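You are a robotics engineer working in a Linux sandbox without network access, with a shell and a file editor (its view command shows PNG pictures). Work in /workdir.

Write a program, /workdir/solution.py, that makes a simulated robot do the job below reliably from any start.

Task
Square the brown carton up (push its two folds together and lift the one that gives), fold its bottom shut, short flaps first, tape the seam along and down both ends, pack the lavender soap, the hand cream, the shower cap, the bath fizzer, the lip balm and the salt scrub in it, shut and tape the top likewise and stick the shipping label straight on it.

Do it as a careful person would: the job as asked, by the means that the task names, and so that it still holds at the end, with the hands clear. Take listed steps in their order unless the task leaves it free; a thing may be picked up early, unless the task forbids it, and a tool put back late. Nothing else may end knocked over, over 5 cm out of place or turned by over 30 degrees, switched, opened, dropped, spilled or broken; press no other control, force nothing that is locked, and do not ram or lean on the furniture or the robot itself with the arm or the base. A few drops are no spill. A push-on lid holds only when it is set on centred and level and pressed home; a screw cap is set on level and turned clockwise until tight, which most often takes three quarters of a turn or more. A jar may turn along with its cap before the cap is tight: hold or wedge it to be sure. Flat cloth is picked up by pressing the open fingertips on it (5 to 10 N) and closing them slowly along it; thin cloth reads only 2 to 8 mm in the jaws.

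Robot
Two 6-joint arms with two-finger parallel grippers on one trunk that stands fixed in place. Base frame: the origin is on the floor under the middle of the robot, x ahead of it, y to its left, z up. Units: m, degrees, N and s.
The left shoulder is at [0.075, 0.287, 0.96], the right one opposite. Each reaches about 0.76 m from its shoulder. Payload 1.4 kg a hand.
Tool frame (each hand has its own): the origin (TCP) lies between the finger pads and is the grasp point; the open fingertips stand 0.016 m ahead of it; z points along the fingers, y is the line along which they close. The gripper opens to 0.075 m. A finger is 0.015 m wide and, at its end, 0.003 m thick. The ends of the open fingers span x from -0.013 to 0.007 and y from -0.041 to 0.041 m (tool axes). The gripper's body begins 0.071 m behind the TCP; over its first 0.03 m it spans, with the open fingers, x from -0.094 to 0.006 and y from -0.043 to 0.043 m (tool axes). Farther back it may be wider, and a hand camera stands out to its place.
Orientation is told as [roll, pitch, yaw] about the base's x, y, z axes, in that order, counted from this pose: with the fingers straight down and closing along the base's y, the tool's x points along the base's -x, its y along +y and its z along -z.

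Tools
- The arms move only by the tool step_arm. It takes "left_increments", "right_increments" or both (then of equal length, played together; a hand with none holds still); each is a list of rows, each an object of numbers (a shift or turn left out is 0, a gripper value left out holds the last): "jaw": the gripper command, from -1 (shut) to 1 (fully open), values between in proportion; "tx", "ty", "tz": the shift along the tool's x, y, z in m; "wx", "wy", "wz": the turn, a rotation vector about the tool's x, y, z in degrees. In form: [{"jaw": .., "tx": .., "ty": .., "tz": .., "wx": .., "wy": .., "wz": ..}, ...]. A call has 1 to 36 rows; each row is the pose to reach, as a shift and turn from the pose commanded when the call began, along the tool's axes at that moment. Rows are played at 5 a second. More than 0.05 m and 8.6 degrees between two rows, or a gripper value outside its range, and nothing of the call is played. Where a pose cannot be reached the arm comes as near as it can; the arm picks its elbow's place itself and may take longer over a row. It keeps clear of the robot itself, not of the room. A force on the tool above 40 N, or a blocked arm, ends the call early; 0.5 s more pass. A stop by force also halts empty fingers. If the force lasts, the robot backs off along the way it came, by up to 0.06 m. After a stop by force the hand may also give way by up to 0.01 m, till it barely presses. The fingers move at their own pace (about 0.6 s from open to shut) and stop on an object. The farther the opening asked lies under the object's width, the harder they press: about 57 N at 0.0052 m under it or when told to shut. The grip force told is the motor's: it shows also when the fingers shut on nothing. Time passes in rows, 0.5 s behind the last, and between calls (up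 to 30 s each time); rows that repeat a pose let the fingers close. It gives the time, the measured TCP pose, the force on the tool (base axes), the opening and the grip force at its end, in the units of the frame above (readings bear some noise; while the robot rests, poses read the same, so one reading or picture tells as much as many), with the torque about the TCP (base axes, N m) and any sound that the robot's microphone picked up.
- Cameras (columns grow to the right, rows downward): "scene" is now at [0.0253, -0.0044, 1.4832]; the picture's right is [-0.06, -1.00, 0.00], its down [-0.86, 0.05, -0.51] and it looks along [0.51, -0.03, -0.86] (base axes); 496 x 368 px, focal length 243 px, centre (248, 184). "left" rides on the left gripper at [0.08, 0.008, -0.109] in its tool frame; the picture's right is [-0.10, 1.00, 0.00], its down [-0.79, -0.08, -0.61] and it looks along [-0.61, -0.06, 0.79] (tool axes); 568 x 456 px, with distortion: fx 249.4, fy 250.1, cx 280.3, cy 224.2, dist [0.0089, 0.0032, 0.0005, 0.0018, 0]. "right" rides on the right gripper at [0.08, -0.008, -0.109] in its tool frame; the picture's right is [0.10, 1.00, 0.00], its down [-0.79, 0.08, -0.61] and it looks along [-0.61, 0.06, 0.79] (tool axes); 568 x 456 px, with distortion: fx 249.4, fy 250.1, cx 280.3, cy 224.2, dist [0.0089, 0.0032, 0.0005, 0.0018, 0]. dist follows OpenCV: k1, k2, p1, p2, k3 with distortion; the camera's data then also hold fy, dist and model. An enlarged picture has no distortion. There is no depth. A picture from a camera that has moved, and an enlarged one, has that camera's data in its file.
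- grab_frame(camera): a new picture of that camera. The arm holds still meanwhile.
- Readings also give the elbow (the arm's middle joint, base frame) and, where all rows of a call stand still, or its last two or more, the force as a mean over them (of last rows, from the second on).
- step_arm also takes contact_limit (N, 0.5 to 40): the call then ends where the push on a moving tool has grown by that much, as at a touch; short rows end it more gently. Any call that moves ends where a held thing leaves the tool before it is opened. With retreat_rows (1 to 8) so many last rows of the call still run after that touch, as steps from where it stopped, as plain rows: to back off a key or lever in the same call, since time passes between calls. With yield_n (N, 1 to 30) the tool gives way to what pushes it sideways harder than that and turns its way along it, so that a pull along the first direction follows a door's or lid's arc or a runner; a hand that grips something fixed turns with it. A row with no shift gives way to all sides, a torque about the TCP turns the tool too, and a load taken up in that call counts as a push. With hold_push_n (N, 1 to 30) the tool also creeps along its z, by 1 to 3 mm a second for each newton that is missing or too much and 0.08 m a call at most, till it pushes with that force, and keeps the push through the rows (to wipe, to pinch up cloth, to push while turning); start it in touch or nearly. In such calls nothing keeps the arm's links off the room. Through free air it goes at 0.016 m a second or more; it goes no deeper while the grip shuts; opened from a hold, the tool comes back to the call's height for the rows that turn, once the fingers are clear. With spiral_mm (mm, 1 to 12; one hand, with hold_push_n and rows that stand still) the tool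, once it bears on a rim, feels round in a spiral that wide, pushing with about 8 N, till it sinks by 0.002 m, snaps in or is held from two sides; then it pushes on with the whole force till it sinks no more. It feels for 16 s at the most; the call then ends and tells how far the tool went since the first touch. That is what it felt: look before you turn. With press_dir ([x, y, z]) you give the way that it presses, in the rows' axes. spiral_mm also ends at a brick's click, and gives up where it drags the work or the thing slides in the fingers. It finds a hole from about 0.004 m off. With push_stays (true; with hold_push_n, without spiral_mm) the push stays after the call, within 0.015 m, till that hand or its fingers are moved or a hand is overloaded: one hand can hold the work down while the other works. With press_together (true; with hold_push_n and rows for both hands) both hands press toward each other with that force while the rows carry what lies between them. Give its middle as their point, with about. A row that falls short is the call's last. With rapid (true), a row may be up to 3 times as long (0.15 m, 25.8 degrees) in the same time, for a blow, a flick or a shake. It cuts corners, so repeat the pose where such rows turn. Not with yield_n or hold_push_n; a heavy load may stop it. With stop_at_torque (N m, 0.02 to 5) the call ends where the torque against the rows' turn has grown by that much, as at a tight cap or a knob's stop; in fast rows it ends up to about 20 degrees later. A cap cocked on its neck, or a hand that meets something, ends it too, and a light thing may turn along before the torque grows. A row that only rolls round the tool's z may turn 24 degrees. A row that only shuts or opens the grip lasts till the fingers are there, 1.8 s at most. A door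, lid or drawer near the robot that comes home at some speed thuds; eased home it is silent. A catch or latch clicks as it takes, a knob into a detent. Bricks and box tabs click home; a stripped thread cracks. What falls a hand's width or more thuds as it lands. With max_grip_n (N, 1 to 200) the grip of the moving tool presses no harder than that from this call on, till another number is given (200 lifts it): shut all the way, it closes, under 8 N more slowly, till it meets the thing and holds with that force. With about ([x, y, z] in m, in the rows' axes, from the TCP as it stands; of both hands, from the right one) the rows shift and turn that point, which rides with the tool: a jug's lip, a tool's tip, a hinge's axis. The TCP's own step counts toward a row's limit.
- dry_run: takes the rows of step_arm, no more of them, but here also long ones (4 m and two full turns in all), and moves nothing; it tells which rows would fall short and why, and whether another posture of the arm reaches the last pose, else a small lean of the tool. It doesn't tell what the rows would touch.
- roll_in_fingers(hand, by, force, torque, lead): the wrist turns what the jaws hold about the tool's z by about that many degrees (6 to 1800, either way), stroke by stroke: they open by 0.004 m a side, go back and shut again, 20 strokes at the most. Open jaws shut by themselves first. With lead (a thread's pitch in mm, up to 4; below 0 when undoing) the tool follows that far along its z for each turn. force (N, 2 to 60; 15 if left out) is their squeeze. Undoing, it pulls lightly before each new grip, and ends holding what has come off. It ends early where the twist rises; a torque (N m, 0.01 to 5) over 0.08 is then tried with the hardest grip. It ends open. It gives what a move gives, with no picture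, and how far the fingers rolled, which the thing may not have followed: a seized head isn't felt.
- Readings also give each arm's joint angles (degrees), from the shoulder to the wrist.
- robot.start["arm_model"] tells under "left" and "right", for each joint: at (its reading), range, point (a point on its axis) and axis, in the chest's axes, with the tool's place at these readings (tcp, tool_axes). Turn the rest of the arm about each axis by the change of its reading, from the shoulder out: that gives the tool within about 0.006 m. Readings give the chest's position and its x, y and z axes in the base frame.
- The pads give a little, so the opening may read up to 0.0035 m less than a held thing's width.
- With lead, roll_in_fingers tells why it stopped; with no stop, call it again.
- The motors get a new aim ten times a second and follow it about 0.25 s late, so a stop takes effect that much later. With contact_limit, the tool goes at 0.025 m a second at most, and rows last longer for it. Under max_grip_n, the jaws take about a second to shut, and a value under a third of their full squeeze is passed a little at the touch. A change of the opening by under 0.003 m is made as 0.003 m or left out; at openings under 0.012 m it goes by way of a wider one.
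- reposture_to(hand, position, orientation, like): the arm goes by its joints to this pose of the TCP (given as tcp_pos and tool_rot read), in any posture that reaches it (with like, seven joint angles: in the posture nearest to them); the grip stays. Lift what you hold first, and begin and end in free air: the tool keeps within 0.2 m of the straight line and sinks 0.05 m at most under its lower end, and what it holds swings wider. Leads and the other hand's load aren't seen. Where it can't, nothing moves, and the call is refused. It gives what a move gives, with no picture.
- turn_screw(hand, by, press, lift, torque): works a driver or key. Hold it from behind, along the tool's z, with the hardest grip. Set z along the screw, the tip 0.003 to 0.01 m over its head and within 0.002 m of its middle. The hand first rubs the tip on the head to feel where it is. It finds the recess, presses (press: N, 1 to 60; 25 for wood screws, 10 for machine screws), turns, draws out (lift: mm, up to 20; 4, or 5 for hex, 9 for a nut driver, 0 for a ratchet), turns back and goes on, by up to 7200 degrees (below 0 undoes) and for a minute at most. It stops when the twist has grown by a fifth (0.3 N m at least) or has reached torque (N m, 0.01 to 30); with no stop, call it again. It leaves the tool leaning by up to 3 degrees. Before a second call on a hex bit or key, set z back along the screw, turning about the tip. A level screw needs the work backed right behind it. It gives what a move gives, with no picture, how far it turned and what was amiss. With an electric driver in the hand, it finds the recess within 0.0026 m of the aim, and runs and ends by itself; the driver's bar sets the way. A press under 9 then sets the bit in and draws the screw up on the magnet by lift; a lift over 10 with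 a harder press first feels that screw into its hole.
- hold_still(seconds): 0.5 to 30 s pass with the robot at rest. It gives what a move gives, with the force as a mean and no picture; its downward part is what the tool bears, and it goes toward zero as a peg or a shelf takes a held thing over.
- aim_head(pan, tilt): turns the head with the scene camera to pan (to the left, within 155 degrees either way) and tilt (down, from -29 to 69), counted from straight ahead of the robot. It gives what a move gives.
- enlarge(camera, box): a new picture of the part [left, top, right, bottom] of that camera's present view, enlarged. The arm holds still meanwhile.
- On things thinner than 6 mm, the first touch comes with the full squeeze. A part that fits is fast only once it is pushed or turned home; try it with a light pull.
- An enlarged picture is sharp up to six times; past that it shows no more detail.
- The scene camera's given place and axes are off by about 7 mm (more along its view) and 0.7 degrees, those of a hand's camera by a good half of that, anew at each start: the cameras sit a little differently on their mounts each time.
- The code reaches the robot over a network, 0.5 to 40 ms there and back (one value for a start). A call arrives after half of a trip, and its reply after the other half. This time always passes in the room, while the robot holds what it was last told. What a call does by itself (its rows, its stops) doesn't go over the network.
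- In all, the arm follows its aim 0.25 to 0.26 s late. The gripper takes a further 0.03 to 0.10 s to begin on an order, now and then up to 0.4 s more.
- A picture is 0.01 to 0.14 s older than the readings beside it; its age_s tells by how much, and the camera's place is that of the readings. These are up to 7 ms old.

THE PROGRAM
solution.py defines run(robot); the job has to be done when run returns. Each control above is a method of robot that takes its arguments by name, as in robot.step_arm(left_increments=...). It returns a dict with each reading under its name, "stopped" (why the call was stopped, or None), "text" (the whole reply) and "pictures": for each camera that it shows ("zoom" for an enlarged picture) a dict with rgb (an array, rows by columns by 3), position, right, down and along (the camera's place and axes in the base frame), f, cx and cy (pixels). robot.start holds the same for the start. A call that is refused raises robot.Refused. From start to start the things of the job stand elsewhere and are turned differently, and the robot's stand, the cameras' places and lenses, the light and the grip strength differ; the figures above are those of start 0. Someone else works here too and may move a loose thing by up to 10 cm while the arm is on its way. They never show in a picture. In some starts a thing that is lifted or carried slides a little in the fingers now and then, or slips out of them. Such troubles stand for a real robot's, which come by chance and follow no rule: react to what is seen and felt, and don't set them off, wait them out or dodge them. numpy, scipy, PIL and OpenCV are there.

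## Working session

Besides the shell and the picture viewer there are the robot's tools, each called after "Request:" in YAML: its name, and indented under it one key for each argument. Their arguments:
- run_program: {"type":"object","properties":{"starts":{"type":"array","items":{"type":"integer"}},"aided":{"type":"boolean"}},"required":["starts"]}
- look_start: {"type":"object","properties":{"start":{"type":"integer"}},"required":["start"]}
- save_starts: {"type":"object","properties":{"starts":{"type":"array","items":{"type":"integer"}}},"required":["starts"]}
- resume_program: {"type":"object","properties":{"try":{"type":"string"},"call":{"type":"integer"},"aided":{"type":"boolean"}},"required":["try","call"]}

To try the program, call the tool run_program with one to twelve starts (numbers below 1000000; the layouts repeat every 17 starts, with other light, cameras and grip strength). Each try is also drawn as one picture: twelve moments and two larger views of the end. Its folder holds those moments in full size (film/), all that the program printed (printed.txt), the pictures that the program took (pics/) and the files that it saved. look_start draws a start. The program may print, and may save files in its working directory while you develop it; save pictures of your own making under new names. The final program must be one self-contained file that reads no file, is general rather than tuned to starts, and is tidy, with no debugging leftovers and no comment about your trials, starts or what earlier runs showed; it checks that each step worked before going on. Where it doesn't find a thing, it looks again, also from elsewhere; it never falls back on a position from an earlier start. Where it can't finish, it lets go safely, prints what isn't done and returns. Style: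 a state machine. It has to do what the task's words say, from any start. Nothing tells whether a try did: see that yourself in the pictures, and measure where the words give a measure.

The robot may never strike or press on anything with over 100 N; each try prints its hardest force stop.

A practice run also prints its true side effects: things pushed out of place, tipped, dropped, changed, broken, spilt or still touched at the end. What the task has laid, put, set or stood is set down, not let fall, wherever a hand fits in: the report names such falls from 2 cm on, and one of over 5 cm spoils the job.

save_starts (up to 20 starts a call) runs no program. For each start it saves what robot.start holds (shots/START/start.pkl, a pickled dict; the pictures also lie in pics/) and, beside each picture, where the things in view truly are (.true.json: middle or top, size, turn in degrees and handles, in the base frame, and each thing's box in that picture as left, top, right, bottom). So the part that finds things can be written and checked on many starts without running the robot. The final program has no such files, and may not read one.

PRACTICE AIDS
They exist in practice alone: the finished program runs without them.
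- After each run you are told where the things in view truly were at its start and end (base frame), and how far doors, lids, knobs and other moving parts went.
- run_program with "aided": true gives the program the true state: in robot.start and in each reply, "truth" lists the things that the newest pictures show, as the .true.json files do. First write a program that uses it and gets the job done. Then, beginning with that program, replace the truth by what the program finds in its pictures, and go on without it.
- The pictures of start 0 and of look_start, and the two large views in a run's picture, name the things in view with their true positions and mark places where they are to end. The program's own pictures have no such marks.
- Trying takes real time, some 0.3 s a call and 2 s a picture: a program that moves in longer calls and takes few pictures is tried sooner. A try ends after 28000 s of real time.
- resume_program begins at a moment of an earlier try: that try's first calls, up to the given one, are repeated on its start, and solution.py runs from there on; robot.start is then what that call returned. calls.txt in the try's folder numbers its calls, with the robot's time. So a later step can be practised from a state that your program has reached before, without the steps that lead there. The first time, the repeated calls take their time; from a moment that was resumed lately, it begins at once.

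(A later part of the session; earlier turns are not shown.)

```bash
cd /workdir; cat src/j_flaps.py; cat src/fake.py; cat src/all.sh
```

```text
# ------------------------------------------------------- folding the flaps

def off_flap(g, h, T):
    """The pose over a flap from which the open fingers can go round it to T."""
    ends = [shifted(about(T, tip_of(T), T[:3, 1], deg), Z * 0.04) for deg in range(-30, 31, 5)]
    return ends[choose(g, h, [[blend(T, E, 0.5), E] for E in ends], width=0.035, other=g.body(OTHER[h]), cost=np.abs(np.linspace(-0.3, 0.3, 13)))]


def pinch(g, h, which, slide, keep_clear):
    """Takes hold of a standing long flap, in a way that still suits after a slide of the carton."""
    F = flap_frame(g.carton.squared(which), g.carton.rim, which, 0)
    keys = [(x, slope, flip) for x in np.arange(-0.085, 0.04, 0.015) for slope in range(-50, 51, 5) for flip in (90, -90)]
    holds = np.array([F @ tip([CARD / 2, x, FLAP - 0.025], spin(0, slope) @ spin(2, flip) @ DOWN) for x, slope, flip in keys])
    cost = 2 * lack(ik(h, holds)[1], 12) + V(*[(x / 0.25) ** 2 + (slope / 120) ** 2 for x, slope, _ in keys])
    best = choose(g, h, (slide @ holds)[:, None], width=0.01, other=keep_clear, cost=cost)
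    log('   pinch', keys[best])  # dev
    above = off_flap(g, h, holds[best])
    g.travel(h, above, width=0.035)
    moved = g.confirm(g.carton, slack=0.012)
    g.follow({h: [moved @ above, moved @ holds[best]]}, v=0.05)
    g.grip(h, 0)
    g.show('pinch', [h])  # dev
    if not 0.0015 < g.width(h) < 0.007:
        raise Trouble('the flap is not between the fingers')
    g.relax(h)
    g.push[h] = -3 * Z


def release(g, h):
    """Lets go of a pinched flap and draws the fingers off it."""
    g.relax(h)
    g.grip(h, 0.035)
    g.move({h: off_flap(g, h, g.aim[h])}, v=0.08)


SHORT = {-22: 0, -12: 0, -3: 1, 5: 4, 13: 5, 22: 5, 32: 5, 45: 4, 60: 3, 75: 3, 90: 3, 105: 3, 119: 3, 131: 3}   # a short flap's angles and forces


def short_path(g, h, which, S, other=None):
    """Tool poses and openings with which the fingertips bend a short flap well past square, and poses for the way back.

    While nothing else keeps the carton square, the tips start apart: they turn the skewed end wall square
    before the flap's corners can catch on the long flaps."""
    carton, steps = g.carton, V(*SHORT)
    rim, opposite = carton.rim, min(carton.flaps[(which + 2) % 4], 62)
    steps[0] -= max(0, 90 - carton.angle)
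    widths = 0.032 * (steps < 50) * (carton.way == STANDING and opposite < 45)
    frames = [flap_frame(S, rim, which, a) for a in steps]
    points = [at(F, [0.005, np.interp(a, (65, 110), (-0.038, 0)), np.interp(a, (75, 105), (0.057, 0.054))]) for a, F in zip(steps, frames)]
    holder = [] if other else [block(S @ flat(0, 0, 90 * which, 0), (-0.11, -0.3, rim + 0.1), (0.02, -0.03, rim + 0.35))]
    scenes = [carton_blocks(S, rim, np.roll((max(a, -10) + (20 if a < 50 else 5), 0, opposite, 0), which)) + holder for a in steps]

    def off_face(k, R):
        y = R[:, :, 1] @ frames[max(k, 2)][:3, :3]
        return (widths[k] > 0) * ((y[:, 0] / 0.2) ** 2 + (np.maximum(np.abs(y[:, 2]) - 0.35, 0) / 0.1) ** 2)

    path = trace(g, h, points, scenes, other, widths, off_face)
    for k in np.flatnonzero(widths):
        y, n = path[k][:3, 1], frames[max(k, 2)][:3, 0]
        path[k] = about(path[k], points[k], np.cross(n, y), np.degrees(np.arcsin(y @ n)))
    return path, widths, [shifted(T, (points[-1] - p) * (1, 1, 0)) for T, p in zip(path[11:5:-1], points[11:5:-1])]


def crease_short(g, which, goal):
    """One hand holds a long flap, and by it slides the carton to the goal; the other bends a short flap so far that it stays half shut."""
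    carton, (h, holder, wall) = g.carton, ('left', 'right', RIGHT) if which == FAR else ('right', 'left', LEFT)
    slide = goal @ inv(carton.squared(wall))
    pinch(g, holder, wall, slide, swept(h, short_path(g, h, which, goal)[0][1::2], hand_balls(0.02)))
    if np.any(gap(goal, carton.squared(wall)) > (0.015, 5)):
        g.push[holder] = np.zeros(3)
        g.follow({holder: [blend(pose(), slide, s) @ g.aim[holder] for s in (0.25, 0.5, 0.75, 1, 1)]}, v=0.05, w=20, most=5)
        g.relax(holder)
        g.push[holder] = -3 * Z
        carton.expect(frame=slide @ carton.frame)
        g.look(carton)
    S = carton.squared(wall)
    path, widths, back = short_path(g, h, which, S, g.body(holder))
    check(h, path[:8], width=widths[0], other=g.body(holder))  # dev
    g.travel(h, path[0], width=widths[0])
    g.settle(h)
    carton.expect(frame=S, angle=90 if carton.way == UPRIGHT else 88, flaps={which: 67})
    for k, (deg, force) in list(enumerate(SHORT.items()))[1:]:
        if widths[k] < widths[k - 1]:
            g.grip(h, 0)
        g.drag[h] = -force * flap_frame(S, carton.rim, which, deg)[:3, 0]
        g.follow({h: path[k]}, hold=[holder], most=6)
        if deg in (13, 45, 60, 75, 105, 131): g.show(deg, F=S)  # dev
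        if deg in (32, 131): g.snap(at(S, Z * carton.rim))  # dev
        if np.linalg.norm(g.error(h)) > 0.022:
            g.relax(*HANDS)
            g.move({h: path[k - 1::-1]}, v=0.08)
            raise Trouble('the flap is caught')
    g.relax(*HANDS)
    g.move({h: back}, v=0.1)
    g.stand_back(h)
    release(g, holder)


def bar(S, rim, up=0.0, lean=8, y=0.022):
    """The left tool with the slanting edge of its shut fingers lying along the seam."""
    R = S[:3, :3] @ spin(0, -lean) @ axes([cos(50), 0, -sin(50)], x=Z)
    return tip(at(S, [0.058, y, rim + up]), R)


NOTCH = V(-0.03, 0, -0.016)   # on the slanting edge of the shut fingers
SWING = {8: 18, 16: 18, 24: 15, 33: 11, 42: 8, 52: 6, 64: 5, 75: 5, 86: 5}   # a long flap's angles, and the force at each


def edge_path(S, rim, which, x, start, azimuth, lean):
    """Tool poses that come down on a long flap's edge with the fingers' slanting edge and swing it shut."""
    R, path = spin(2, azimuth) @ spin(0, lean) @ axes([-cos(48), 0, -sin(48)], x=Z), []
    for a in (start, *SWING):
        edge = at(flap_frame(S, rim, which, a), [CARD / 2, x if which == RIGHT else -x, FLAP + 0.001])
        path.append(pose(edge, flap_frame(S, rim, which, max(-10, a - 80))[:3, :3] @ R) @ pose(-NOTCH))
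    return [shifted(path[0], 0.035 * Z), shifted(path[0], 0.008 * Z)] + path


def plan_edge(g, h, which, places, other, angles):
    S, rim, start = g.carton.frame, g.carton.rim, np.clip(g.carton.flaps[which], -10, 5)
    keys = [(x, az, lean) for x in places for az in range(-60, 61, 5) for lean in range(-30, 31, 10)]
    options = [edge_path(S, rim, which, x, start, az, lean) for x, az, lean in keys]
    cost = V(*[(az / 150) ** 2 + (lean / 80) ** 2 for _, az, lean in keys])
    return options[choose(g, h, [P[:9] for P in options], [carton_blocks(S, rim, angles)], other=other, cost=cost)]


def crease_long(g, h, path, midway=lambda: None):
    """Bends a long flap flat and lets it come back. The force is steep, so that the light carton neither slides nor tips."""
    g.follow({h: path[1]}, v=0.06)
    g.settle(h)
    for T, (deg, force) in zip(path[2:], [(0, 12), *SWING.items()]):
        g.push[h] = -force * Z
        g.move({h: T}, v=0.05)
        if deg == 52:
            midway()
        if deg in (24, 52, 86): g.show(deg, F=g.carton.frame)  # dev
        if deg in (52, 86): g.snap(tip_of(T))  # dev
    g.push[h] = np.zeros(3)
    g.move({h: path[-2:5:-1] + [shifted(path[6], Z * up) for up in (0.01, 0.04)]}, v=0.06)


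def face_arc(S, rim, which, x, start, reach=0.054):
    """The way of a fingertip that presses a creased long flap flat."""
    along = x if which == RIGHT else -x
    return np.array([at(flap_frame(S, rim, which, a), [0.006, along, reach]) for a in np.linspace(start - 16, 90, 7)])


def crease_first_long(g):
    """The left fingers hold both short flaps down till the right long flap is over them."""
    S, rim = g.carton.frame, g.carton.rim
    path = plan_edge(g, 'right', RIGHT, (0.05, 0.065, 0.08), swept('left', [bar(S, rim, up) for up in (-0.008, 0.01)], hand_balls(0)), [None] * 4)
    g.travel('right', path[0], width=0)
    g.travel('left', bar(S, rim, 0.05, 10, 0.015), width=0)
    g.still_there(g.carton)
    g.follow({'left': [bar(S, rim, 0.03, 8, 0.018), bar(S, rim, 0.01), bar(S, rim, -0.008)]}, v=0.05)
    g.show('bar', F=S); g.snap(at(S, Z * rim))  # dev
    g.carton.expect(flaps={FAR: 80, NEAR: 80, RIGHT: 32})

    def leave():
        options = [[shifted(bar(S, rim, up, 8 + lean * up / 0.12, 0.022 + y * (up / 0.12) ** 2), -back * up * S[:3, 0]) for up in (0.01, 0.04, 0.08, 0.12)]
                   for lean in (10, 20, 30, 40) for y in (0.02, 0.04, 0.06) for back in (0, 0.25, 0.5)]
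        g.move({'left': options[choose(g, 'left', options, [carton_blocks(S, rim, (None, 0, None, 52))], other=g.body('right'))]}, v=0.08)
        g.stand_back('left')

    crease_long(g, 'right', path, leave)


def crease_second_long(g):
    path = plan_edge(g, 'left', LEFT, (-0.04, 0, 0.04), g.body('right'), [None, None, None, g.carton.flaps[RIGHT]])
    g.travel('left', path[0], width=0)
    g.still_there(g.carton)
    g.carton.expect(flaps={LEFT: 42})
    crease_long(g, 'left', path)


def shut_long(g, keep_clear):
    """Presses both long flaps flat and leaves the right hand on them, with a finger on each."""
    S, rim, start = g.carton.frame, g.carton.rim, np.clip(g.carton.flaps, 25, 60)
    turns = [S[:3, :3] @ spin(2, across) @ spin(1, lean) @ DOWN for across in range(30, 51, 5) for lean in range(-60, -29, 5)]
    widths, arc = [0.042 / abs(R[:, 1] @ S[:3, 1]) for R in turns], face_arc(S, rim, RIGHT, 0.08, start[RIGHT]) + 0.004 * Z
    options = [[tip(p + R[:, 1] * np.sign(R[:, 1] @ S[:3, 1]) * (width + 0.003) / 2, R) for p in arc] for R, width in zip(turns, widths)]
    best = choose(g, 'right', options, [[block(S, (-0.115, -0.08, 0), (0.115, 0.08, rim))]], 0.06, keep_clear,
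                  V(*[R[2, 2] / 3 for R in turns]))
    scenes = [carton_blocks(S, rim, (None, a + 8, None, start[RIGHT])) for a in np.linspace(start[LEFT], 90, 7)]
    paths = {'right': options[best]}
    paths['left'] = trace(g, 'left', face_arc(S, rim, LEFT, -0.05, start[LEFT]), scenes, swept('right', options[best][-1:], hand_balls(widths[best])))
    for h, which, width, force in (('left', LEFT, 0, 9), ('right', RIGHT, widths[best], 15)):
        g.travel(h, paths[h][0], width=width)
        if h == 'left':
            g.still_there(g.carton)
        g.settle(h)
        g.move({h: paths[h][1:]}, v=0.05)
        g.push[h] = -force * Z
        g.follow({h: paths[h][-1:] * 2})
        g.carton.x[4 + which] = 90
        g.show('shut', F=S); g.snap(at(S, Z * rim))  # dev
    g.relax('left')
    g.carton.x[4:8] = 90
    g.back_off('left')
    g.follow({'right': paths['right'][-1:] * 2})


exec(open('/workdir/src/lib.py').read())
LAY = pickle.load(open('/workdir/dev/lay2.pkl', 'rb'))
import re
LINES = {}
for f_ in sorted(glob.glob('/workdir/src/[a-z]_*.py'))[::-1]:
    ls = open(f_).read().split('\n')
    for n_ in re.findall(r'def (\w+)', '\n'.join(ls)): LINES[n_] = lambda n, ls=ls: ls[n - 1].strip()[2:42] if n <= len(ls) else ''
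class FakeRobot:
    class Refused(Exception): pass
    start = {'t': 0}
class Fake(Dev):
    snaps = False
    def __init__(self, k, verbose=False):
        self.w = dict.fromkeys(HANDS, .075); self.P = dict(PARK); self.notes = []; self.state = ''; self.k = k; self.t = 0
        Eyes.__init__ = lambda s, g: None; Dev.__init__(self, FakeRobot); self.sent = dict(PARK); self.aim = dict(PARK)
        L = LAY[k]; self.carton.x[:3] = L['carton'][:3]
        for t, n in ((self.gun, 'gun'), (self.feeder, 'feeder'), (self.tray, 'tray'), (self.leaflet, 'leaflet')): t.x = V(*L[n][:3])
        self.gun.x = spot_of(flat(*self.gun.x) @ pose(ROLL))
        G = pickle.load(open('/workdir/dev/goods.pkl', 'rb'))[k]
        for t in self.goods: t.x = V(*G[t.name])
        self.things = self.everything() + self.goods; self.edge = V(np.clip(L['leaflet'][0] - .58, .19, .27), self.gun.x[1] + .075, TRAY.points(self.tray.x[None])[0][0, :, 1].min())
        for t in self.things: t.lost = False
        self.eyes.mount = {h: pose([.08, .008 * s, -.109], axes([-.61, -.06 * s, .79], x=V(-.1 * s, 1, 0))) for h, s in SIDE.items()}; self.eyes.hand = lambda h: log('   cam', mm(at(inv(self.carton.frame), (self.P[h] @ self.eyes.mount[h])[:3, 3])))
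    def read(self, h): return self.P[h]
    def tcp(self, h): return self.P[h]
    def joints(self, h): return ik(h, self.P[h])[0]
    def command(self, h, T): return T
    def learn(self, *a): pass
    def width(self, h): return self.w[h]
    def force(self, h): return self.push[h]
    def look(self, thing, hand=None, hidden=False): thing.before = []
    def enter(self, job, state):
        self.flush(); self.state = state + ('^' if self.carton.way == UPRIGHT else ''); self.worst = {}; log('==', self.state, brief(self.carton.x))
        if state in self.stop_at: raise SystemExit
    def flush(self):
        if self.state:
            bad = [f'{k} {v[0]:.0f}@{v[1]}' for k, v in self.worst.items() if v[0] < {'room': 3, 'clear': 4, 'apart': 15}[k.split()[1]]]
            if bad: self.notes.append(f'{self.state}: ' + ', '.join(bad))
    def show(self, *a, **k): pass
    def touch(self, h, way, force=3, step=0): self.P[h] = self.aim[h] = self.sent[h] = shifted(self.aim[h], Z * max(way[2] * .75, TABLE - tip_of(self.aim[h])[2]))
    def send(self, rows, width, options):
        f = sys._getframe(1)
        while f.f_code.co_name in ('send', 'move', '<genexpr>', 'follow', 'swing', 'grip', 'settle', 'roll', 'hover', 'press'): f = f.f_back
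        where = f'{f.f_code.co_name}:{f.f_back.f_code.co_name}' if f.f_code.co_name == 'travel' else f.f_code.co_name
        for h in width:
            self.w[h] = width[h] or {'pinch': .0035, 'stand_up': .0035, 'grip_gun': .018, 'pick': self.goods and self.goods[0].size[1]}.get(where, 0)
        self.t += .5 + .2 * len(next(iter(rows.values())))
        for h, R in rows.items(): self.P[h] = self.sent[h] = self.aim[h] = R[-1][0]
        for h, R in rows.items():
            Q, room = ik(h, np.array([T for T, _ in R])); b = balls(h, Q, np.r_[hand_balls(self.w[h]), self.load[h].balls])
            but = [self.carton] + {'take_gun': [self.gun], 'grip_gun': [self.gun], 'put_back': [self.gun], 'pick': self.goods[:1] + [self.tray], 'peel_label': [self.feeder]}.get(where, [])
            vals = [('room', room.min(), ''), ('apart', 1000 * clearance(*b, [], self.body(OTHER[h])).min() if len(rows) == 1 else 1000 * clearance(b[0][-1:], b[1], [], self.body(OTHER[h])).min(), '')]
            vals += [('clear', 1000 * clearance(*b, t.blocks()).min(), '/' + t.name) for t in self.things if t not in but] + [('clear', 1000 * clearance(*b, FIXED[:3]).min(), '/robot')]
            for n, v, tag in vals: self.worst[h[0] + ' ' + n] = min(self.worst.get(h[0] + ' ' + n, (99, '')), (v, where + tag + ' «' + LINES.get(f.f_code.co_name, lambda n: '')(f.f_lineno) + '»'))
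        self.heard += 'snap'
        if self.load['left'].mass > .4 and 'left' in rows: self.high = max(getattr(self, 'high', 0), max(at(T, self.load['left'].middle)[2] for T, _ in rows['left']))
def tape_holds(g):
    S = g.carton.frame; g.look_from('left', at(S, (.1135, 0, g.carton.rim - .014)), S[:3, :3] @ V(-1, 0, -0.7), 0.2); return True
def gun_slip(g): return np.eye(4)
def find_label(g, F, reach): return F if reach[2] > 10 else None
def dry(k, verbose=False, stop=()):
    global log
    log = print if verbose else lambda *a: LOG.append(' '.join(map(str, a))); LOG.clear()
    g = Fake(k); g.stop_at = stop; job = Job(g); job.done |= {'calibrate', 'survey'}; job.gun_home = g.gun.x; t0 = time.time()
    try: job.run()
    except SystemExit: pass
    g.flush(); places = [l for l in LOG if l.startswith(('== square', '== overbend', '== far_flap', '== pack', 'TROUBLE'))]
    print(f'--- {k} robot {g.t:.0f}s cpu {time.time() - t0:.0f}s high {getattr(g, "high", 0):.2f}', *dict.fromkeys(' '.join(l.split()[1:5]) if l[0] == '=' else l for l in places), sep=' | ')
    for n in dict.fromkeys(g.notes): print('   ', n)
    return g
LOG = []
if __name__ == '__main__':
    for k in sys.argv[1].split(','): dry(int(k), 'v' in sys.argv[2:], sys.argv[2:])
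#!/bin/bash
cd /workdir/src; export OMP_NUM_THREADS=1 OPENBLAS_NUM_THREADS=1
(timeout 570 python3 fake.py ${1:-0,1,2,3,4,5,6,7} $3 > /tmp/a.txt 2>&1 &  timeout 570 python3 fake.py ${2:-8,9,10,11,12,13,14,15,16} $3 > /tmp/b.txt 2>&1; wait); cat /tmp/a.txt /tmp/b.txt | grep -v -E 'job is done|^Trouble' | sed -e 's/«[^»]*»//g' -e 's/ robot [0-9]*s cpu [0-9]*s//' | cut -c1-200
```

```bash
cd /workdir; sed -n 149,283p runs/076_start2/log.txt | grep -v "choose\|trace" | cut -c1-190
```

```text
== tape call 294 t 377 cpu 65
      [296] see carton: 404 70 32 87 89 43 83 33 r0.71 n292 | true 402 70 32 89 88 45 87 34
[300] shut l [-47  19 186] e[ 3 -2  4] 1d F[-1  0 -7] w0 | r [-295 -286  248] e[3 0 4] 1d F[-1 -1  0] w0
      [301] snap 408 66 33 88 90 90 90 34
[306] shut l [-47  20 186] e[ 3 -1  4] 1d F[-2  1 -7] w0 | r [ 52   7 186] e[-2  6  0] 2d F[ -1   1 -16] w66
      [307] snap 407 67 33 88 90 90 90 90
      [312] see tape gun: 422 596 -49 r0.88 n181 | true 424 596 -49
[315] gun l [351 636 747] e[-1  0 -3] 0d F[2 4 0] w22
   slip [-6 -2] -3.7 rate [ 0.76 79.  ] roller [-2  0  5]
   slip [-10  -2] -7.0 rate [ 0.75 78.  ] roller [-3  0 12]
[326] ('hover', (np.float64(-0.1435), 0.1345, 0)) l [-144    0  134] e[-1  0 -1] 0d F[1 2 2] w22 | r [ 51   1 186] e[-3  0  0] 1d F[  0   1 -15] w66
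[327] [-0.126  0.134  0.   ] l [-124    2  134] e[ 1  2 -1] 1d F[ 3  0 -1] w22 | r [ 51   1 186] e[-3  0  0] 1d F[  0  -1 -15] w66
   call 328 | heard: rip
[328] [-0.126  0.134  0.   ] l [-125    1  133] e[ 1  1 -2] 1d F[ 5  0 -2] w22 | r [ 51   1 186] e[-3  0  0] 1d F[  0   0 -16] w66
[329] [-0.126  0.134  0.   ] l [-126    1  133] e[ 0  1 -2] 1d F[ 4 -2  2] w22 | r [ 51   1 186] e[-3  0  0] 1d F[  0   0 -15] w66
      [330] snap 408 67 33 88 90 90 90 90
   call 331 | heard: rip
[331] [-0.126  0.147  0.   ] l [-126   -1  146] e[ 0 -1 -1] 1d F[4 0 2] w22 | r [ 51   1 186] e[-3  0  0] 1d F[  0  -1 -15] w66
[332] [-0.126  0.158  0.   ] l [-120   -2  160] e[ 6 -2  2] 2d F[5 1 3] w22 | r [ 51   1 186] e[-3  0  0] 1d F[  0   0 -14] w66
[333] [-0.126  0.17   0.   ] l [-118    0  174] e[8 0 4] 1d F[1 0 2] w22 | r [ 51   1 186] e[-3  0  0] 1d F[  1   0 -15] w66
[338] ('hover', (-0.092, 0.1915, 0)) l [-91  -2 195] e[ 1 -2  4] 1d F[ 0 -1  1] w22 | r [ 51   1 186] e[-2  0  0] 1d F[  1   0 -14] w66
   call 339 | heard: rip
[339] [-0.09  0.19  0.  ] l [-89  -4 196] e[ 1 -4  6] 1d F[ 1 -1 -7] w22 | r [ 51   1 186] e[-2  0  0] 1d F[  0  -1 -14] w66
[340] [-0.09  0.19  0.  ] l [-89  -4 196] e[ 1 -4  6] 1d F[-1  1 -4] w22 | r [ 51   1 186] e[-2  0  0] 1d F[  0   0 -13] w66
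[341] [-0.09  0.19  0.  ] l [-89  -1 197] e[ 1 -1  6] 0d F[-1  3 -7] w22 | r [ 51   1 186] e[-2  0  0] 1d F[  1   0 -14] w66
[342] [-0.076  0.192  0.   ] l [-81  -1 197] e[-5 -1 -1] 1d F[ 1 -2 -7] w22 | r [ 51   1 186] e[-3  0  0] 1d F[  0   0 -15] w66
      [343] snap 414 70 34 88 90 90 90 90
[349] [-0.04   0.192  8.   ] l [-33   2 196] e[ 7  2 -2] 2d F[ 2 -2 -8] w22 | r [ 11 -56 185] e[1 2 1] 1d F[  0   0 -18] w0
   call 350 | heard: snap, rip
[350] [-0.01   0.192 19.   ] l [ -8   3 195] e[ 2  3 -2] 1d F[ 2 -1 -7] w22 | r [ 11 -56 185] e[1 2 1] 1d F[  0  -1 -19] w0
   call 351 | heard: rip
[351] [ 0.02   0.192 30.   ] l [ 16   3 194] e[-4  3 -4] 1d F[ 3 -2 -7] w22 | r [ 11 -56 185] e[1 2 1] 1d F[  0   0 -19] w0
   call 352 | heard: rip
[352] [ 0.05   0.192 42.   ] l [ 49   4 194] e[-1  4 -4] 1d F[ 4 -1 -6] w22 | r [ 11 -56 185] e[1 2 1] 1d F[  0   0 -19] w0
   call 353 | heard: rip
[353] [ 0.075  0.192 52.   ] l [ 71   2 193] e[-4  2 -5] 1d F[ 4 -2 -9] w22 | r [ 11 -56 185] e[1 2 1] 1d F[  0   0 -19] w0
   call 354 | heard: rip
[354] [ 0.098  0.192 62.   ] l [ 98  -1 193] e[ 0 -1 -5] 0d F[ 5 -1 -7] w22 | r [ 11 -56 185] e[1 2 1] 1d F[  0  -1 -20] w0
[355] [ 0.106  0.192 62.   ] l [105  -1 192] e[-1 -1 -6] 0d F[ 3 -1 -4] w22 | r [ 11 -56 185] e[1 2 1] 1d F[  0   0 -20] w0
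   call 356 | heard: rip
[360] ('hover', (np.float64(0.1295), 0.15999999999999998, 62)) l [127  -8 189] e[-3 -8 22] 5d F[ -3  -1 -13] w22 | r [ 11 -56 185] e[1 2 1] 1d F[  0   0 -20] w0
[361] [ 0.126  0.16  62.   ] l [ 99  11 191] e[-27  11  25] 9d F[ 2  0 -6] w22 | r [ 11 -56 185] e[1 2 1] 1d F[ -1   0 -20] w0
[366] ('hover', array([ 0.1275,  0.16  , 62.    ])) l [114   0 191] e[-14   0  25] 7d F[-3  1 -8] w22 | r [ 11 -56 185] e[1 2 1] 1d F[ -1   0 -18] w0
TROUBLE tape the roller is caught
[366]  l [501 129 931] e[-12  -7  25] 7d F[-3 -1 -8] w22 | r [443  28 925] e[0 2 1] 1d F[ -1  -1 -18] w0
   call 368 | heard: snap
      [377] see label feeder: 589 418 -9 r0.74 n183 | true 593 422 -8
      [378] see carton: 418 68 34 86 39 89 90 91 r0.61 n387 | true 417 70 34 90 nan nan nan nan
      [379] see tray: 443 -231 60 r0.83 n135 
      [380] see leaflet: 777 124 -9 r0.75 n215 
      [381] see lavender soap: 494 -319 63 r0.93 n116 | true 496 -318 63
      [382] see hand cream: 429 -263 57 r0.92 n117 | true 430 -262 57
      [383] see salt scrub: 544 -226 0 r0.77 n67 | true 546 -226 60
      [384] see shower cap: 346 -238 63 r0.81 n98 | true 347 -237 63
      [385] see bath fizzer: 404 -138 -33 r0.87 n89 | true 405 -138 57
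      [386] see lip balm: 480 -174 0 r0.66 n58 | true 482 -173 60
      [387] see lip balm: 480 -174 0 r0.67 n116 | true 482 -173 60
      [388] see tape gun: 419 589 -49 r0.82 n276 | true 420 593 -48
== tape call 388 t 494 cpu 76
      [390] see carton: 409 80 42 80 38 78 81 84 r0.44 n234 | true 415 69 34 88 90 90 90 90
      [391] see carton: 418 69 34 86 40 32 82 59 r0.50 n520 | true 415 69 34 88 90 90 90 90
[396] shut l [-50  19 185] e[ 0 -2  3] 1d F[ 0  0 -8] w0 | r [-645 -393  243] e[ 1  4 -1] 0d F[-1  0  0] w0
      [397] snap 415 70 34 88 90 90 90 90
[404] shut l [-50  19 185] e[ 0 -2  3] 1d F[ 1  1 -8] w0 | r [ 53   6 186] e[-1  5  0] 2d F[ -2   1 -14] w66
      [405] snap 415 70 34 88 90 90 90 90
      [410] see tape gun: 419 591 -48 r0.86 n177 | true 420 593 -48
[417] gun l [348 629 751] e[ 0 -1  1] 0d F[-2 -4  0] w22
   slip [-3 -3] -3.7 rate [ 0.79 80.  ] roller [-3  0  8]
   slip [-3 -3] -3.6 rate [ 0.78 80.  ] roller [-3  0  8]
[425] ('hover', (np.float64(-0.1435), 0.1345, 0)) l [-143    0  133] e[ 1  0 -2] 1d F[ 1 -2 -1] w22 | r [ 51   3 186] e[-2  2  0] 1d F[  0   0 -16] w66
   call 426 | heard: rip
[426] [-0.126  0.134  0.   ] l [-129   -1  133] e[-3 -1 -2] 2d F[4 1 3] w22 | r [ 51   3 186] e[-2  2  0] 1d F[  0   0 -16] w66
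[427] [-0.126  0.134  0.   ] l [-130   -1  134] e[-5 -1  0] 1d F[5 1 3] w22 | r [ 51   3 186] e[-2  2  0] 1d F[  0   0 -16] w66
[428] [-0.126  0.134  0.   ] l [-131   -1  134] e[-5 -1 -1] 1d F[5 1 1] w22 | r [ 51   3 186] e[-2  2  0] 1d F[  0   0 -16] w66
      [429] snap 415 71 34 88 90 90 90 90
   call 430 | heard: rip
[430] [-0.126  0.147  0.   ] l [-130   -4  148] e[ 1 -4  0] 1d F[4 0 3] w22 | r [ 51   3 186] e[-2  2  0] 1d F[  1   0 -17] w66
[431] [-0.126  0.158  0.   ] l [-130    0  159] e[1 0 1] 1d F[ 5 -1 -1] w22 | r [ 51   2 186] e[-2  1  0] 1d F[  0   0 -15] w66
   call 432 | heard: rip
[432] [-0.126  0.17   0.   ] l [-129   -1  170] e[ 2 -1  0] 1d F[4 0 4] w22 | r [ 51   3 186] e[-2  2  0] 1d F[  0  -1 -16] w66
[433] ('hover', (-0.092, 0.1915, 0)) l [-97   1 192] e[1 1 1] 0d F[ 0 -1 -2] w22 | r [ 51   3 186] e[-2  2  0] 1d F[  0   0 -16] w66
   call 434 | heard: rip
[434] [-0.09  0.19  0.  ] l [-95  -2 194] e[ 0 -2  3] 1d F[ 1 -2 -1] w22 | r [ 51   2 186] e[-2  2  0] 1d F[  0   0 -17] w66
[435] [-0.09  0.19  0.  ] l [-97  -4 195] e[-2 -4  4] 1d F[ 0 -2 -7] w22 | r [ 51   2 186] e[-2  1  0] 1d F[  1   0 -15] w66
[436] [-0.09  0.19  0.  ] l [-96  -3 194] e[-1 -3  4] 0d F[ 0  1 -7] w22 | r [ 51   2 186] e[-2  1  0] 1d F[  1   0 -16] w66
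   call 437 | heard: rip
[437] [-0.076  0.192  0.   ] l [-85  -1 194] e[-4 -1 -1] 1d F[ 1  1 -8] w22 | r [ 51   2 186] e[-2  1  0] 1d F[ -1   0 -16] w66
      [438] snap 415 71 34 88 90 90 90 90
   call 444 | heard: rip
[444] [-0.04   0.192  8.   ] l [-35   0 193] e[11  0 -2] 2d F[ 1 -1 -3] w22 | r [ 11 -54 186] e[1 4 2] 1d F[  0  -1 -18] w0
[445] [-0.01   0.192 19.   ] l [-18  -2 193] e[-3 -2 -2] 1d F[ 3  0 -9] w22 | r [ 11 -54 186] e[1 4 2] 1d F[  0   0 -19] w0
   call 446 | heard: rip
[446] [ 0.02   0.192 30.   ] l [ 13   3 192] e[-2  3 -3] 1d F[ 4 -1 -6] w22 | r [ 11 -54 186] e[1 4 2] 1d F[  0   0 -19] w0
   call 447 | heard: rip
[447] [ 0.05   0.192 42.   ] l [ 38   4 192] e[-6  4 -3] 1d F[ 4 -2 -8] w22 | r [ 11 -54 186] e[1 4 2] 1d F[  0   0 -20] w0
   call 448 | heard: rip
[448] [ 0.075  0.192 52.   ] l [ 71   1 192] e[ 1  1 -3] 0d F[ 3  0 -8] w22 | r [ 11 -54 186] e[1 4 2] 1d F[  0  -1 -18] w0
   call 449 | heard: rip
[449] [ 0.098  0.192 62.   ] l [ 93  -1 191] e[ 0 -1 -4] 0d F[ 4 -2 -6] w22 | r [ 11 -54 186] e[1 4 2] 1d F[  0  -1 -18] w0
[450] [ 0.106  0.192 62.   ] l [101  -1 191] e[ 1 -1 -5] 0d F[ 4 -1 -3] w22 | r [ 11 -54 186] e[1 4 2] 1d F[ -1   0 -19] w0
[452] ('hover', (np.float64(0.1295), 0.15999999999999998, 62)) l [125  -1 161] e[ 1 -1 -2] 0d F[ 4 -2  0] w22 | r [ 11 -54 186] e[1 4 2] 1d F[  0   0 -18] w0
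   call 453 | heard: rip
[453] [ 0.126  0.16  62.   ] l [124  -2 159] e[ 4 -2 -5] 1d F[-8  2  1] w22 | r [ 11 -54 186] e[1 4 2] 1d F[  0  -1 -18] w0
[454] [ 0.126  0.16  62.   ] l [124  -2 161] e[ 4 -2 -2] 1d F[-2 -1  1] w22 | r [ 11 -54 186] e[1 4 2] 1d F[  0   0 -19] w0
[455] [ 0.126  0.16  62.   ] l [121   0 164] e[1 0 0] 1d F[-3 -1  1] w22 | r [ 11 -54 186] e[1 4 2] 1d F[ -1   1 -18] w0
   call 456 | heard: rip
[456] [ 0.126  0.151 62.   ] l [121   0 155] e[-1  0  1] 0d F[-5  0 -1] w22 | r [ 11 -54 186] e[1 4 2] 1d F[  0   0 -18] w0
[457] [ 0.126  0.143 62.   ] l [120   1 147] e[-1  1  1] 0d F[-6  0 -2] w22 | r [ 11 -54 186] e[1 4 2] 1d F[  0   0 -18] w0
[458] [ 0.126  0.143 62.   ] l [121   0 146] e[-1  0  0] 0d F[-6  0 -2] w22 | r [ 11 -54 186] e[1 4 2] 1d F[  1   0 -19] w0
      [459] snap 411 70 35 88 90 90 90 90
[460] [ 0.126  0.143 50.   ] l [113   2 148] e[-9  2  2] 3d F[-9  1  1] w22 | r [ 11 -54 186] e[1 4 2] 1d F[ -1   0 -19] w0
[461] [ 0.128  0.143 42.   ] l [112   0 145] e[-13   0  -1] 1d F[-9  2  0] w22 | r [ 11 -54 186] e[1 4 2] 1d F[  0  -1 -18] w0
   call 462 | heard: snap
[462] [ 0.13   0.143 38.   ] l [113   1 148] e[-13   1   2] 1d F[-6  1  2] w22 | r [ 11 -54 186] e[1 4 2] 1d F[  0   0 -18] w0
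   call 463 | heard: rip, snap
[464] ('hover', (np.float64(0.1655), 0.22599999999999998, 35)) l [163  -1 230] e[ 1 -1  0] 0d F[ 4 -1  0] w22 | r [ 11 -54 186] e[1 4 2] 1d F[  1  -1 -18] w0
   torn False
      [475] see carton: 407 65 37 86 90 90 90 90 r0.61 n343 | true 405 65 37 88 90 90 90 90
   tape [0.54 0.53 0.51 0.5  0.49 0.47 0.46 0.47 0.47 0.46 0.46 0.45] [1.02 1.02 1.01 1.03 1.04 1.04 1.03 1.03 1.04 1.03 1.03 1.04]
   tape [0.49 0.51 0.52] [1.06 1.12 1.12]
   tape [0.45 0.47 0.48] [1.1  1.1  1.13]
== tip_over call 478 t 627 cpu 86
```

```bash
cd /workdir; for s in 6 0 15; do echo START $s; awk '/^== tape/{p=1} /^== (tip_over|peel)/{p=0} p' runs/076_start$s/log.txt | grep -v "choose\|trace\|see \|snap [0-9]\|snap $\|shut\|\] gun" | sed -e 's/ | r .*//' | cut -c1-120 | head -75; done
```

```text
START 6
== tape call 330 t 412 cpu 74
   slip [-4 -2] -3.6 rate [ 0.81 73.  ] roller [-2  0  7]
   slip [-3 -2] -3.3 rate [ 0.78 74.  ] roller [-2  0  7]
[360] ('hover', (np.float64(-0.1435), 0.1345, 0)) l [-143    0  135] e[1 0 0] 0d F[ 0 -3  1] w22
[361] [-0.126  0.134  0.   ] l [-125   -3  137] e[ 1 -3  2] 1d F[ 2  2 -1] w22
   call 362 | heard: rip
[362] [-0.126  0.134  0.   ] l [-126   -3  136] e[-1 -3  2] 1d F[ 7  0 -1] w22
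[363] [-0.126  0.134  0.   ] l [-126   -2  136] e[-1 -2  1] 1d F[ 6  2 -1] w22
   call 365 | heard: rip
[365] [-0.126  0.147  0.   ] l [-126   -5  150] e[ 0 -5  3] 1d F[5 1 3] w22
[366] [-0.126  0.158  0.   ] l [-126   -3  160] e[ 0 -3  2] 1d F[5 2 2] w22
   call 367 | heard: rip
[367] [-0.126  0.17   0.   ] l [-125   -3  171] e[ 1 -3  1] 1d F[3 1 2] w22
[372] ('hover', (-0.092, 0.1915, 0)) l [-93  -1 194] e[ 0 -1  2] 0d F[-1  0  1] w22
   call 373 | heard: rip
[373] [-0.09  0.19  0.  ] l [-92  -1 194] e[-2 -1  4] 0d F[ 1 -1 -4] w22
[374] [-0.09  0.19  0.  ] l [-93  -2 195] e[-2 -2  5] 1d F[ 1  2 -5] w22
[375] [-0.09  0.19  0.  ] l [-92  -2 196] e[-1 -2  5] 1d F[ 1  1 -4] w22
   call 376 | heard: rip
[376] [-0.076  0.192  0.   ] l [-83   0 195] e[-7  0 -2] 1d F[ 2 -2 -6] w22
   call 383 | heard: rip
[383] [-0.04   0.192  8.   ] l [-34   2 195] e[ 7  2 -2] 2d F[ 2  0 -7] w22
   call 384 | heard: rip
[384] [-0.01   0.192 19.   ] l [ -8   0 194] e[ 3  0 -2] 1d F[ 4 -1 -7] w22
   call 385 | heard: rip
[385] [ 0.02   0.192 30.   ] l [ 15   1 193] e[-4  1 -3] 1d F[ 3 -1 -8] w22
   call 386 | heard: rip
[386] [ 0.05   0.192 42.   ] l [ 45   3 193] e[-4  3 -4] 1d F[ 3 -3 -7] w22
   call 387 | heard: rip
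[387] [ 0.075  0.192 52.   ] l [ 72   2 193] e[-2  2 -4] 1d F[ 4 -1 -9] w22
   call 388 | heard: rip
[388] [ 0.098  0.192 62.   ] l [ 96   1 193] e[-1  1 -4] 0d F[ 4 -2 -8] w22
[389] [ 0.106  0.192 62.   ] l [107  -1 192] e[ 2 -1 -5] 1d F[ 0 -1 -3] w22
[390] ('hover', (np.float64(0.1295), 0.15999999999999998, 62)) l [128  -1 166] e[-1 -1  1] 0d F[ 0  0 -1] w22
   call 391 | heard: rip
[391] [ 0.126  0.16  62.   ] l [126  -2 163] e[ 1 -2 -2] 0d F[-5  2  0] w22
[392] [ 0.126  0.16  62.   ] l [126  -2 165] e[ 2 -2 -1] 1d F[-9  3  2] w22
[393] [ 0.126  0.16  62.   ] l [126   0 167] e[1 0 2] 0d F[-2  0  0] w22
   call 394 | heard: rip
[394] [ 0.126  0.151 62.   ] l [126  -1 157] e[ 0 -1  1] 0d F[-5  0 -1] w22
[395] [ 0.126  0.143 62.   ] l [126  -1 149] e[ 0 -1  1] 0d F[-4 -1 -1] w22
[396] [ 0.126  0.143 62.   ] l [120   2 149] e[-6  2  2] 2d F[-6  0  1] w22
[398] [ 0.126  0.143 50.   ] l [119   1 150] e[-7  1  3] 2d F[-11   1  -1] w22
   call 399 | heard: snap
[399] [ 0.128  0.143 42.   ] l [118   2 147] e[-11   2   0] 1d F[-8  1  0] w22
[400] ('hover', (np.float64(0.1655), 0.22599999999999998, 35)) l [167   0 231] e[1 0 0] 1d F[ 4 -1  1] w22
   torn False
   tape [0.5  0.49 0.47 0.47 0.46 0.46 0.44 0.44 0.44 0.45 0.45 0.46] [1.03 1.02 1.01 1.02 1.02 1.02 1.02 1.03 1.04 1.04
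   tape [0.48 0.47 0.46] [1.18 1.18 1.14]
   tape [0.37 0.44 0.43] [1.25 1.2  1.28]
== tape call 726 t 959 cpu 142
   slip [-1 -1] -3.0 rate [ 0.71 76.  ] roller [-1  0  8]
   slip [0 2] -8.4 rate [ 0.73 83.  ] roller [ 1  0 26]
   slip [-5 -2] -3.9 rate [ 0.82 74.  ] roller [-2  0  7]
   slip [-3 -2] -2.3 rate [ 0.81 72.  ] roller [-2  0  4]
[777] ('hover', (np.float64(-0.1435), 0.06130000000000001, 0)) l [-143    1   60] e[ 0  1 -1] 0d F[ 0 -2 -2] w22
[778] [-0.126  0.061  0.   ] l [-124    0   61] e[2 0 0] 1d F[4 1 1] w22
   call 779 | heard: rip
[779] [-0.126  0.061  0.   ] l [-125    1   61] e[1 1 0] 1d F[5 2 3] w22
[780] [-0.126  0.061  0.   ] l [-126    0   62] e[0 0 1] 1d F[ 4 -2 -1] w22
   call 782 | heard: rip
[782] [-0.126  0.074  0.   ] l [-125   -1   77] e[ 0 -1  3] 1d F[6 0 2] w22
[783] [-0.126  0.085  0.   ] l [-125   -2   86] e[ 0 -2  1] 1d F[4 0 4] w22
[784] [-0.126  0.097  0.   ] l [-125   -2   98] e[ 1 -2  1] 1d F[3 1 3] w22
   call 785 | heard: rip
[785] ('hover', (-0.092, 0.1183, 0)) l [-93   0 119] e[0 0 1] 0d F[-1 -1 -1] w22
   call 786 | heard: rip
[786] [-0.09   0.117  0.   ] l [-91  -1 120] e[-1 -1  3] 1d F[ 0  1 -1] w22
[787] [-0.09   0.117  0.   ] l [-92  -3 121] e[-2 -3  4] 1d F[ 1 -1 -7] w22
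   call 788 | heard: rip
[788] [-0.09   0.117  0.   ] l [-93  -2 121] e[-2 -2  3] 1d F[-1  0 -4] w22
[789] [-0.076  0.118  0.   ] l [-82  -1 120] e[-5 -1 -1] 1d F[ 1  2 -6] w22
   call 796 | heard: rip
[796] [-0.04   0.118  8.   ] l [-31   2 120] e[ 9  2 -2] 2d F[ 2 -2 -7] w22
   call 797 | heard: rip
START 0
== tape call 313 t 397 cpu 64
   slip [-6  0] -2.3 rate [ 0.83 76.  ] roller [0 0 1]
   slip [-7  0] -2.9 rate [ 0.87 75.  ] roller [0 0 3]
[349] ('hover', (np.float64(-0.1435), 0.1345, 0)) l [-143    1  134] e[0 1 0] 0d F[1 0 1] w22
[350] [-0.126  0.134  0.   ] l [-126   -2  136] e[-1 -2  2] 1d F[ 4 -3  0] w22
   call 351 | heard: rip
[351] [-0.126  0.134  0.   ] l [-127   -2  136] e[-2 -2  2] 1d F[2 0 1] w22
[352] [-0.126  0.134  0.   ] l [-119   -2  138] e[ 6 -2  3] 2d F[4 1 2] w22
   call 354 | heard: rip
[354] [-0.126  0.147  0.   ] l [-118   -6  153] e[ 1 -6  6] 2d F[6 1 2] w22
   call 355 | heard: rip
[355] [-0.126  0.158  0.   ] l [-118   -4  160] e[ 1 -4  2] 1d F[5 1 2] w22
[356] [-0.126  0.17   0.   ] l [-117   -2  171] e[ 2 -2  1] 1d F[3 1 3] w22
[358] ('hover', (-0.092, 0.1915, 0)) l [-86  -2 193] e[ 0 -2  2] 1d F[ 2 -2  0] w22
   call 359 | heard: rip
[359] [-0.09  0.19  0.  ] l [-83  -5 193] e[ 0 -5  3] 1d F[ 0  0 -5] w22
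[360] [-0.09  0.19  0.  ] l [-84  -5 194] e[ 0 -5  4] 1d F[ 0  2 -3] w22
[361] [-0.09  0.19  0.  ] l [-84   0 195] e[0 0 4] 1d F[ 0  2 -6] w22
   call 362 | heard: rip
[362] [-0.076  0.192  0.   ] l [-76  -3 195] e[-6 -3 -1] 1d F[ 1 -1 -6] w22
   call 369 | heard: rip
[369] [-0.04   0.192  8.   ] l [-24  -1 194] e[ 9 -1 -2] 2d F[ 3 -2 -8] w22
   call 370 | heard: rip
[370] [-0.01   0.192 19.   ] l [ -2   1 194] e[ 2  1 -2] 0d F[ 2 -1 -6] w22
   call 371 | heard: rip
[371] [ 0.02   0.192 30.   ] l [ 22   0 194] e[-4  0 -2] 1d F[ 3 -2 -9] w22
   call 372 | heard: rip
[372] [ 0.05   0.192 42.   ] l [ 56   2 193] e[ 0  2 -3] 0d F[ 3 -3 -9] w22
   call 373 | heard: rip
[373] [ 0.075  0.192 52.   ] l [ 83   1 193] e[ 2  1 -3] 0d F[ 4 -2 -6] w22
   call 374 | heard: rip
[374] [ 0.098  0.192 62.   ] l [104   0 193] e[-1  0 -3] 1d F[ 5 -3 -7] w22
   call 375 | heard: rip
[375] [ 0.106  0.192 62.   ] l [113   0 192] e[ 1  0 -4] 1d F[ 5 -2 -3] w22
[376] ('hover', (np.float64(0.1295), 0.15999999999999998, 62)) l [137   1 165] e[1 1 1] 1d F[ 4 -2 -1] w22
   call 377 | heard: rip
[377] [ 0.126  0.16  62.   ] l [136   0 160] e[ 4  0 -5] 0d F[-3  0  2] w22
[378] [ 0.126  0.16  62.   ] l [133  -1 164] e[ 1 -1  0] 0d F[-2 -2  1] w22
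[379] [ 0.126  0.16  62.   ] l [122   4 170] e[-10   4   6] 3d F[-7  0  2] w22
   call 380 | heard: rip
[380] [ 0.126  0.151 62.   ] l [121   2 154] e[-1  2 -2] 1d F[-10   1   0] w22
[381] [ 0.126  0.143 62.   ] l [120   1 149] e[-2  1  2] 1d F[-1 -2 -2] w22
[382] [ 0.126  0.143 62.   ] l [121  -1 147] e[-1 -1  0] 1d F[-6  0 -2] w22
[384] [ 0.126  0.143 50.   ] l [121  -1 148] e[-1 -1  1] 1d F[-10   2   1] w22
   call 385 | heard: snap
[385] [ 0.128  0.143 42.   ] l [120   0 150] e[-4  0  3] 1d F[-10   1   1] w22
[387] ('hover', (np.float64(0.1655), 0.22599999999999998, 35)) l [162   0 231] e[0 0 1] 0d F[ 4 -3  1] w22
   torn False
   tape [0.55 0.54 0.5  0.49 0.48 0.46 0.46 0.46 0.46 0.45 0.46 0.45] [1.04 1.04 1.02 1.03 1.03 1.03 1.03 1.04 1.04 1.03
   tape [0.5  0.47 0.47] [1.11 1.16 1.17]
   tape [0.42 0.43 0.44] [1.06 1.07 1.08]
START 15
== tape call 310 t 408 cpu 83
   slip [-12  -3] -8.7 rate [ 0.81 68.  ] roller [-4  0 15]
   slip [-7 -1] -3.3 rate [ 0.81 66.  ] roller [-1  0  3]
[341] ('hover', (np.float64(-0.1435), 0.1345, 0)) l [-143    0  133] e[ 0  0 -1] 0d F[1 1 1] w22
[342] [-0.126  0.134  0.   ] l [-123   -2  136] e[ 3 -2  1] 1d F[3 2 0] w22
   call 343 | heard: rip
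[343] [-0.126  0.134  0.   ] l [-124   -2  137] e[ 1 -2  2] 1d F[3 0 0] w22
[344] [-0.126  0.134  0.   ] l [-125   -2  137] e[ 0 -2  3] 1d F[ 5 -2  0] w22
   call 346 | heard: rip
[346] [-0.126  0.147  0.   ] l [-124   -6  153] e[ 1 -6  6] 2d F[3 1 3] w22
   call 347 | heard: rip
[347] [-0.126  0.158  0.   ] l [-124   -3  162] e[ 1 -3  4] 1d F[5 0 2] w22
[348] [-0.126  0.17   0.   ] l [-123   -2  172] e[ 2 -2  2] 1d F[4 2 4] w22
[351] ('hover', (-0.092, 0.1915, 0)) l [-92  -2 194] e[ 0 -2  2] 0d F[ 0 -1  2] w22
   call 352 | heard: rip
[352] [-0.09  0.19  0.  ] l [-90  -2 195] e[-1 -2  4] 1d F[ 1 -1 -4] w22
[353] [-0.09  0.19  0.  ] l [-91  -3 196] e[-1 -3  6] 1d F[-1  0 -3] w22
[354] [-0.09  0.19  0.  ] l [-90  -1 197] e[ 0 -1  6] 0d F[ 1  0 -5] w22
[355] [-0.076  0.192  0.   ] l [-80   2 196] e[-5  2 -2] 1d F[ 1 -1 -4] w22
   call 362 | heard: rip
[362] [-0.04   0.192  8.   ] l [-34   0 195] e[ 6  0 -2] 1d F[ 2 -1 -7] w22
[363] [-0.01   0.192 19.   ] l [ -9   2 194] e[ 0  2 -3] 1d F[ 2 -2 -7] w22
   call 364 | heard: rip
[364] [ 0.02   0.192 30.   ] l [ 15   2 193] e[-6  2 -4] 1d F[-1  2 -7] w22
   call 365 | heard: rip
[365] [ 0.05   0.192 42.   ] l [ 46   3 193] e[-4  3 -4] 1d F[ 4 -2 -7] w22
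   call 366 | heard: rip
[366] [ 0.075  0.192 52.   ] l [ 74   2 193] e[-1  2 -5] 0d F[ 3 -1 -8] w22
   call 367 | heard: rip
[367] [ 0.098  0.192 62.   ] l [ 97   1 192] e[-2  1 -5] 0d F[ 1 -2 -8] w22
   call 368 | heard: rip
[368] [ 0.106  0.192 62.   ] l [110  -1 191] e[ 3 -1 -6] 1d F[ 4 -1 -2] w22
[370] ('hover', (np.float64(0.1295), 0.15999999999999998, 62)) l [131  -1 168] e[ 1 -1  2] 1d F[ 0  0 -1] w22
   call 371 | heard: rip
[371] [ 0.126  0.16  62.   ] l [131  -2 162] e[ 5 -2 -4] 1d F[-7  2  0] w22
[372] [ 0.126  0.16  62.   ] l [131  -2 166] e[ 5 -2  0] 1d F[-2 -1  0] w22
[373] [ 0.126  0.16  62.   ] l [129   0 168] e[3 0 1] 1d F[-2 -2  1] w22
[374] [ 0.126  0.151 62.   ] l [128   0 159] e[-1  0  2] 0d F[-8  1  0] w22
   call 375 | heard: rip
[375] [ 0.126  0.143 62.   ] l [127   0 151] e[-1  0  2] 1d F[-4  0 -1] w22
[376] [ 0.126  0.143 62.   ] l [128  -1 148] e[-1 -1 -1] 0d F[-6 -1 -1] w22
[378] [ 0.126  0.143 50.   ] l [128  -2 147] e[-1 -2 -1] 1d F[-10   2   1] w22
[379] [ 0.128  0.143 42.   ] l [128   1 150] e[-4  1  2] 1d F[-7  0  0] w22
[380] [ 0.13   0.143 38.   ] l [128   0 150] e[-6  0  1] 1d F[-8  0 -1] w22
   call 381 | heard: snap
[381] [ 0.132  0.143 34.   ] l [121   0 151] e[-14   0   2] 3d F[-10   1   0] w22
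   call 382 | heard: rip, snap
[382] ('hover', (np.float64(0.1655), 0.22599999999999998, 35)) l [167  -2 231] e[-1 -2 -1] 0d F[ 5 -2  1] w22
   torn False
   tape [0.49 0.48 0.48 0.45 0.46 0.46 0.46 0.44 0.43 0.42 0.45 0.42] [1.02 1.03 1.03 1.02 1.06 1.08 1.08 1.06 1.02 1.  
   tape [0.49 0.48 0.47] [1.15 1.2  1.19]
   tape [0.49 0.51 0.5 ] [1.11 1.12 1.12]
```

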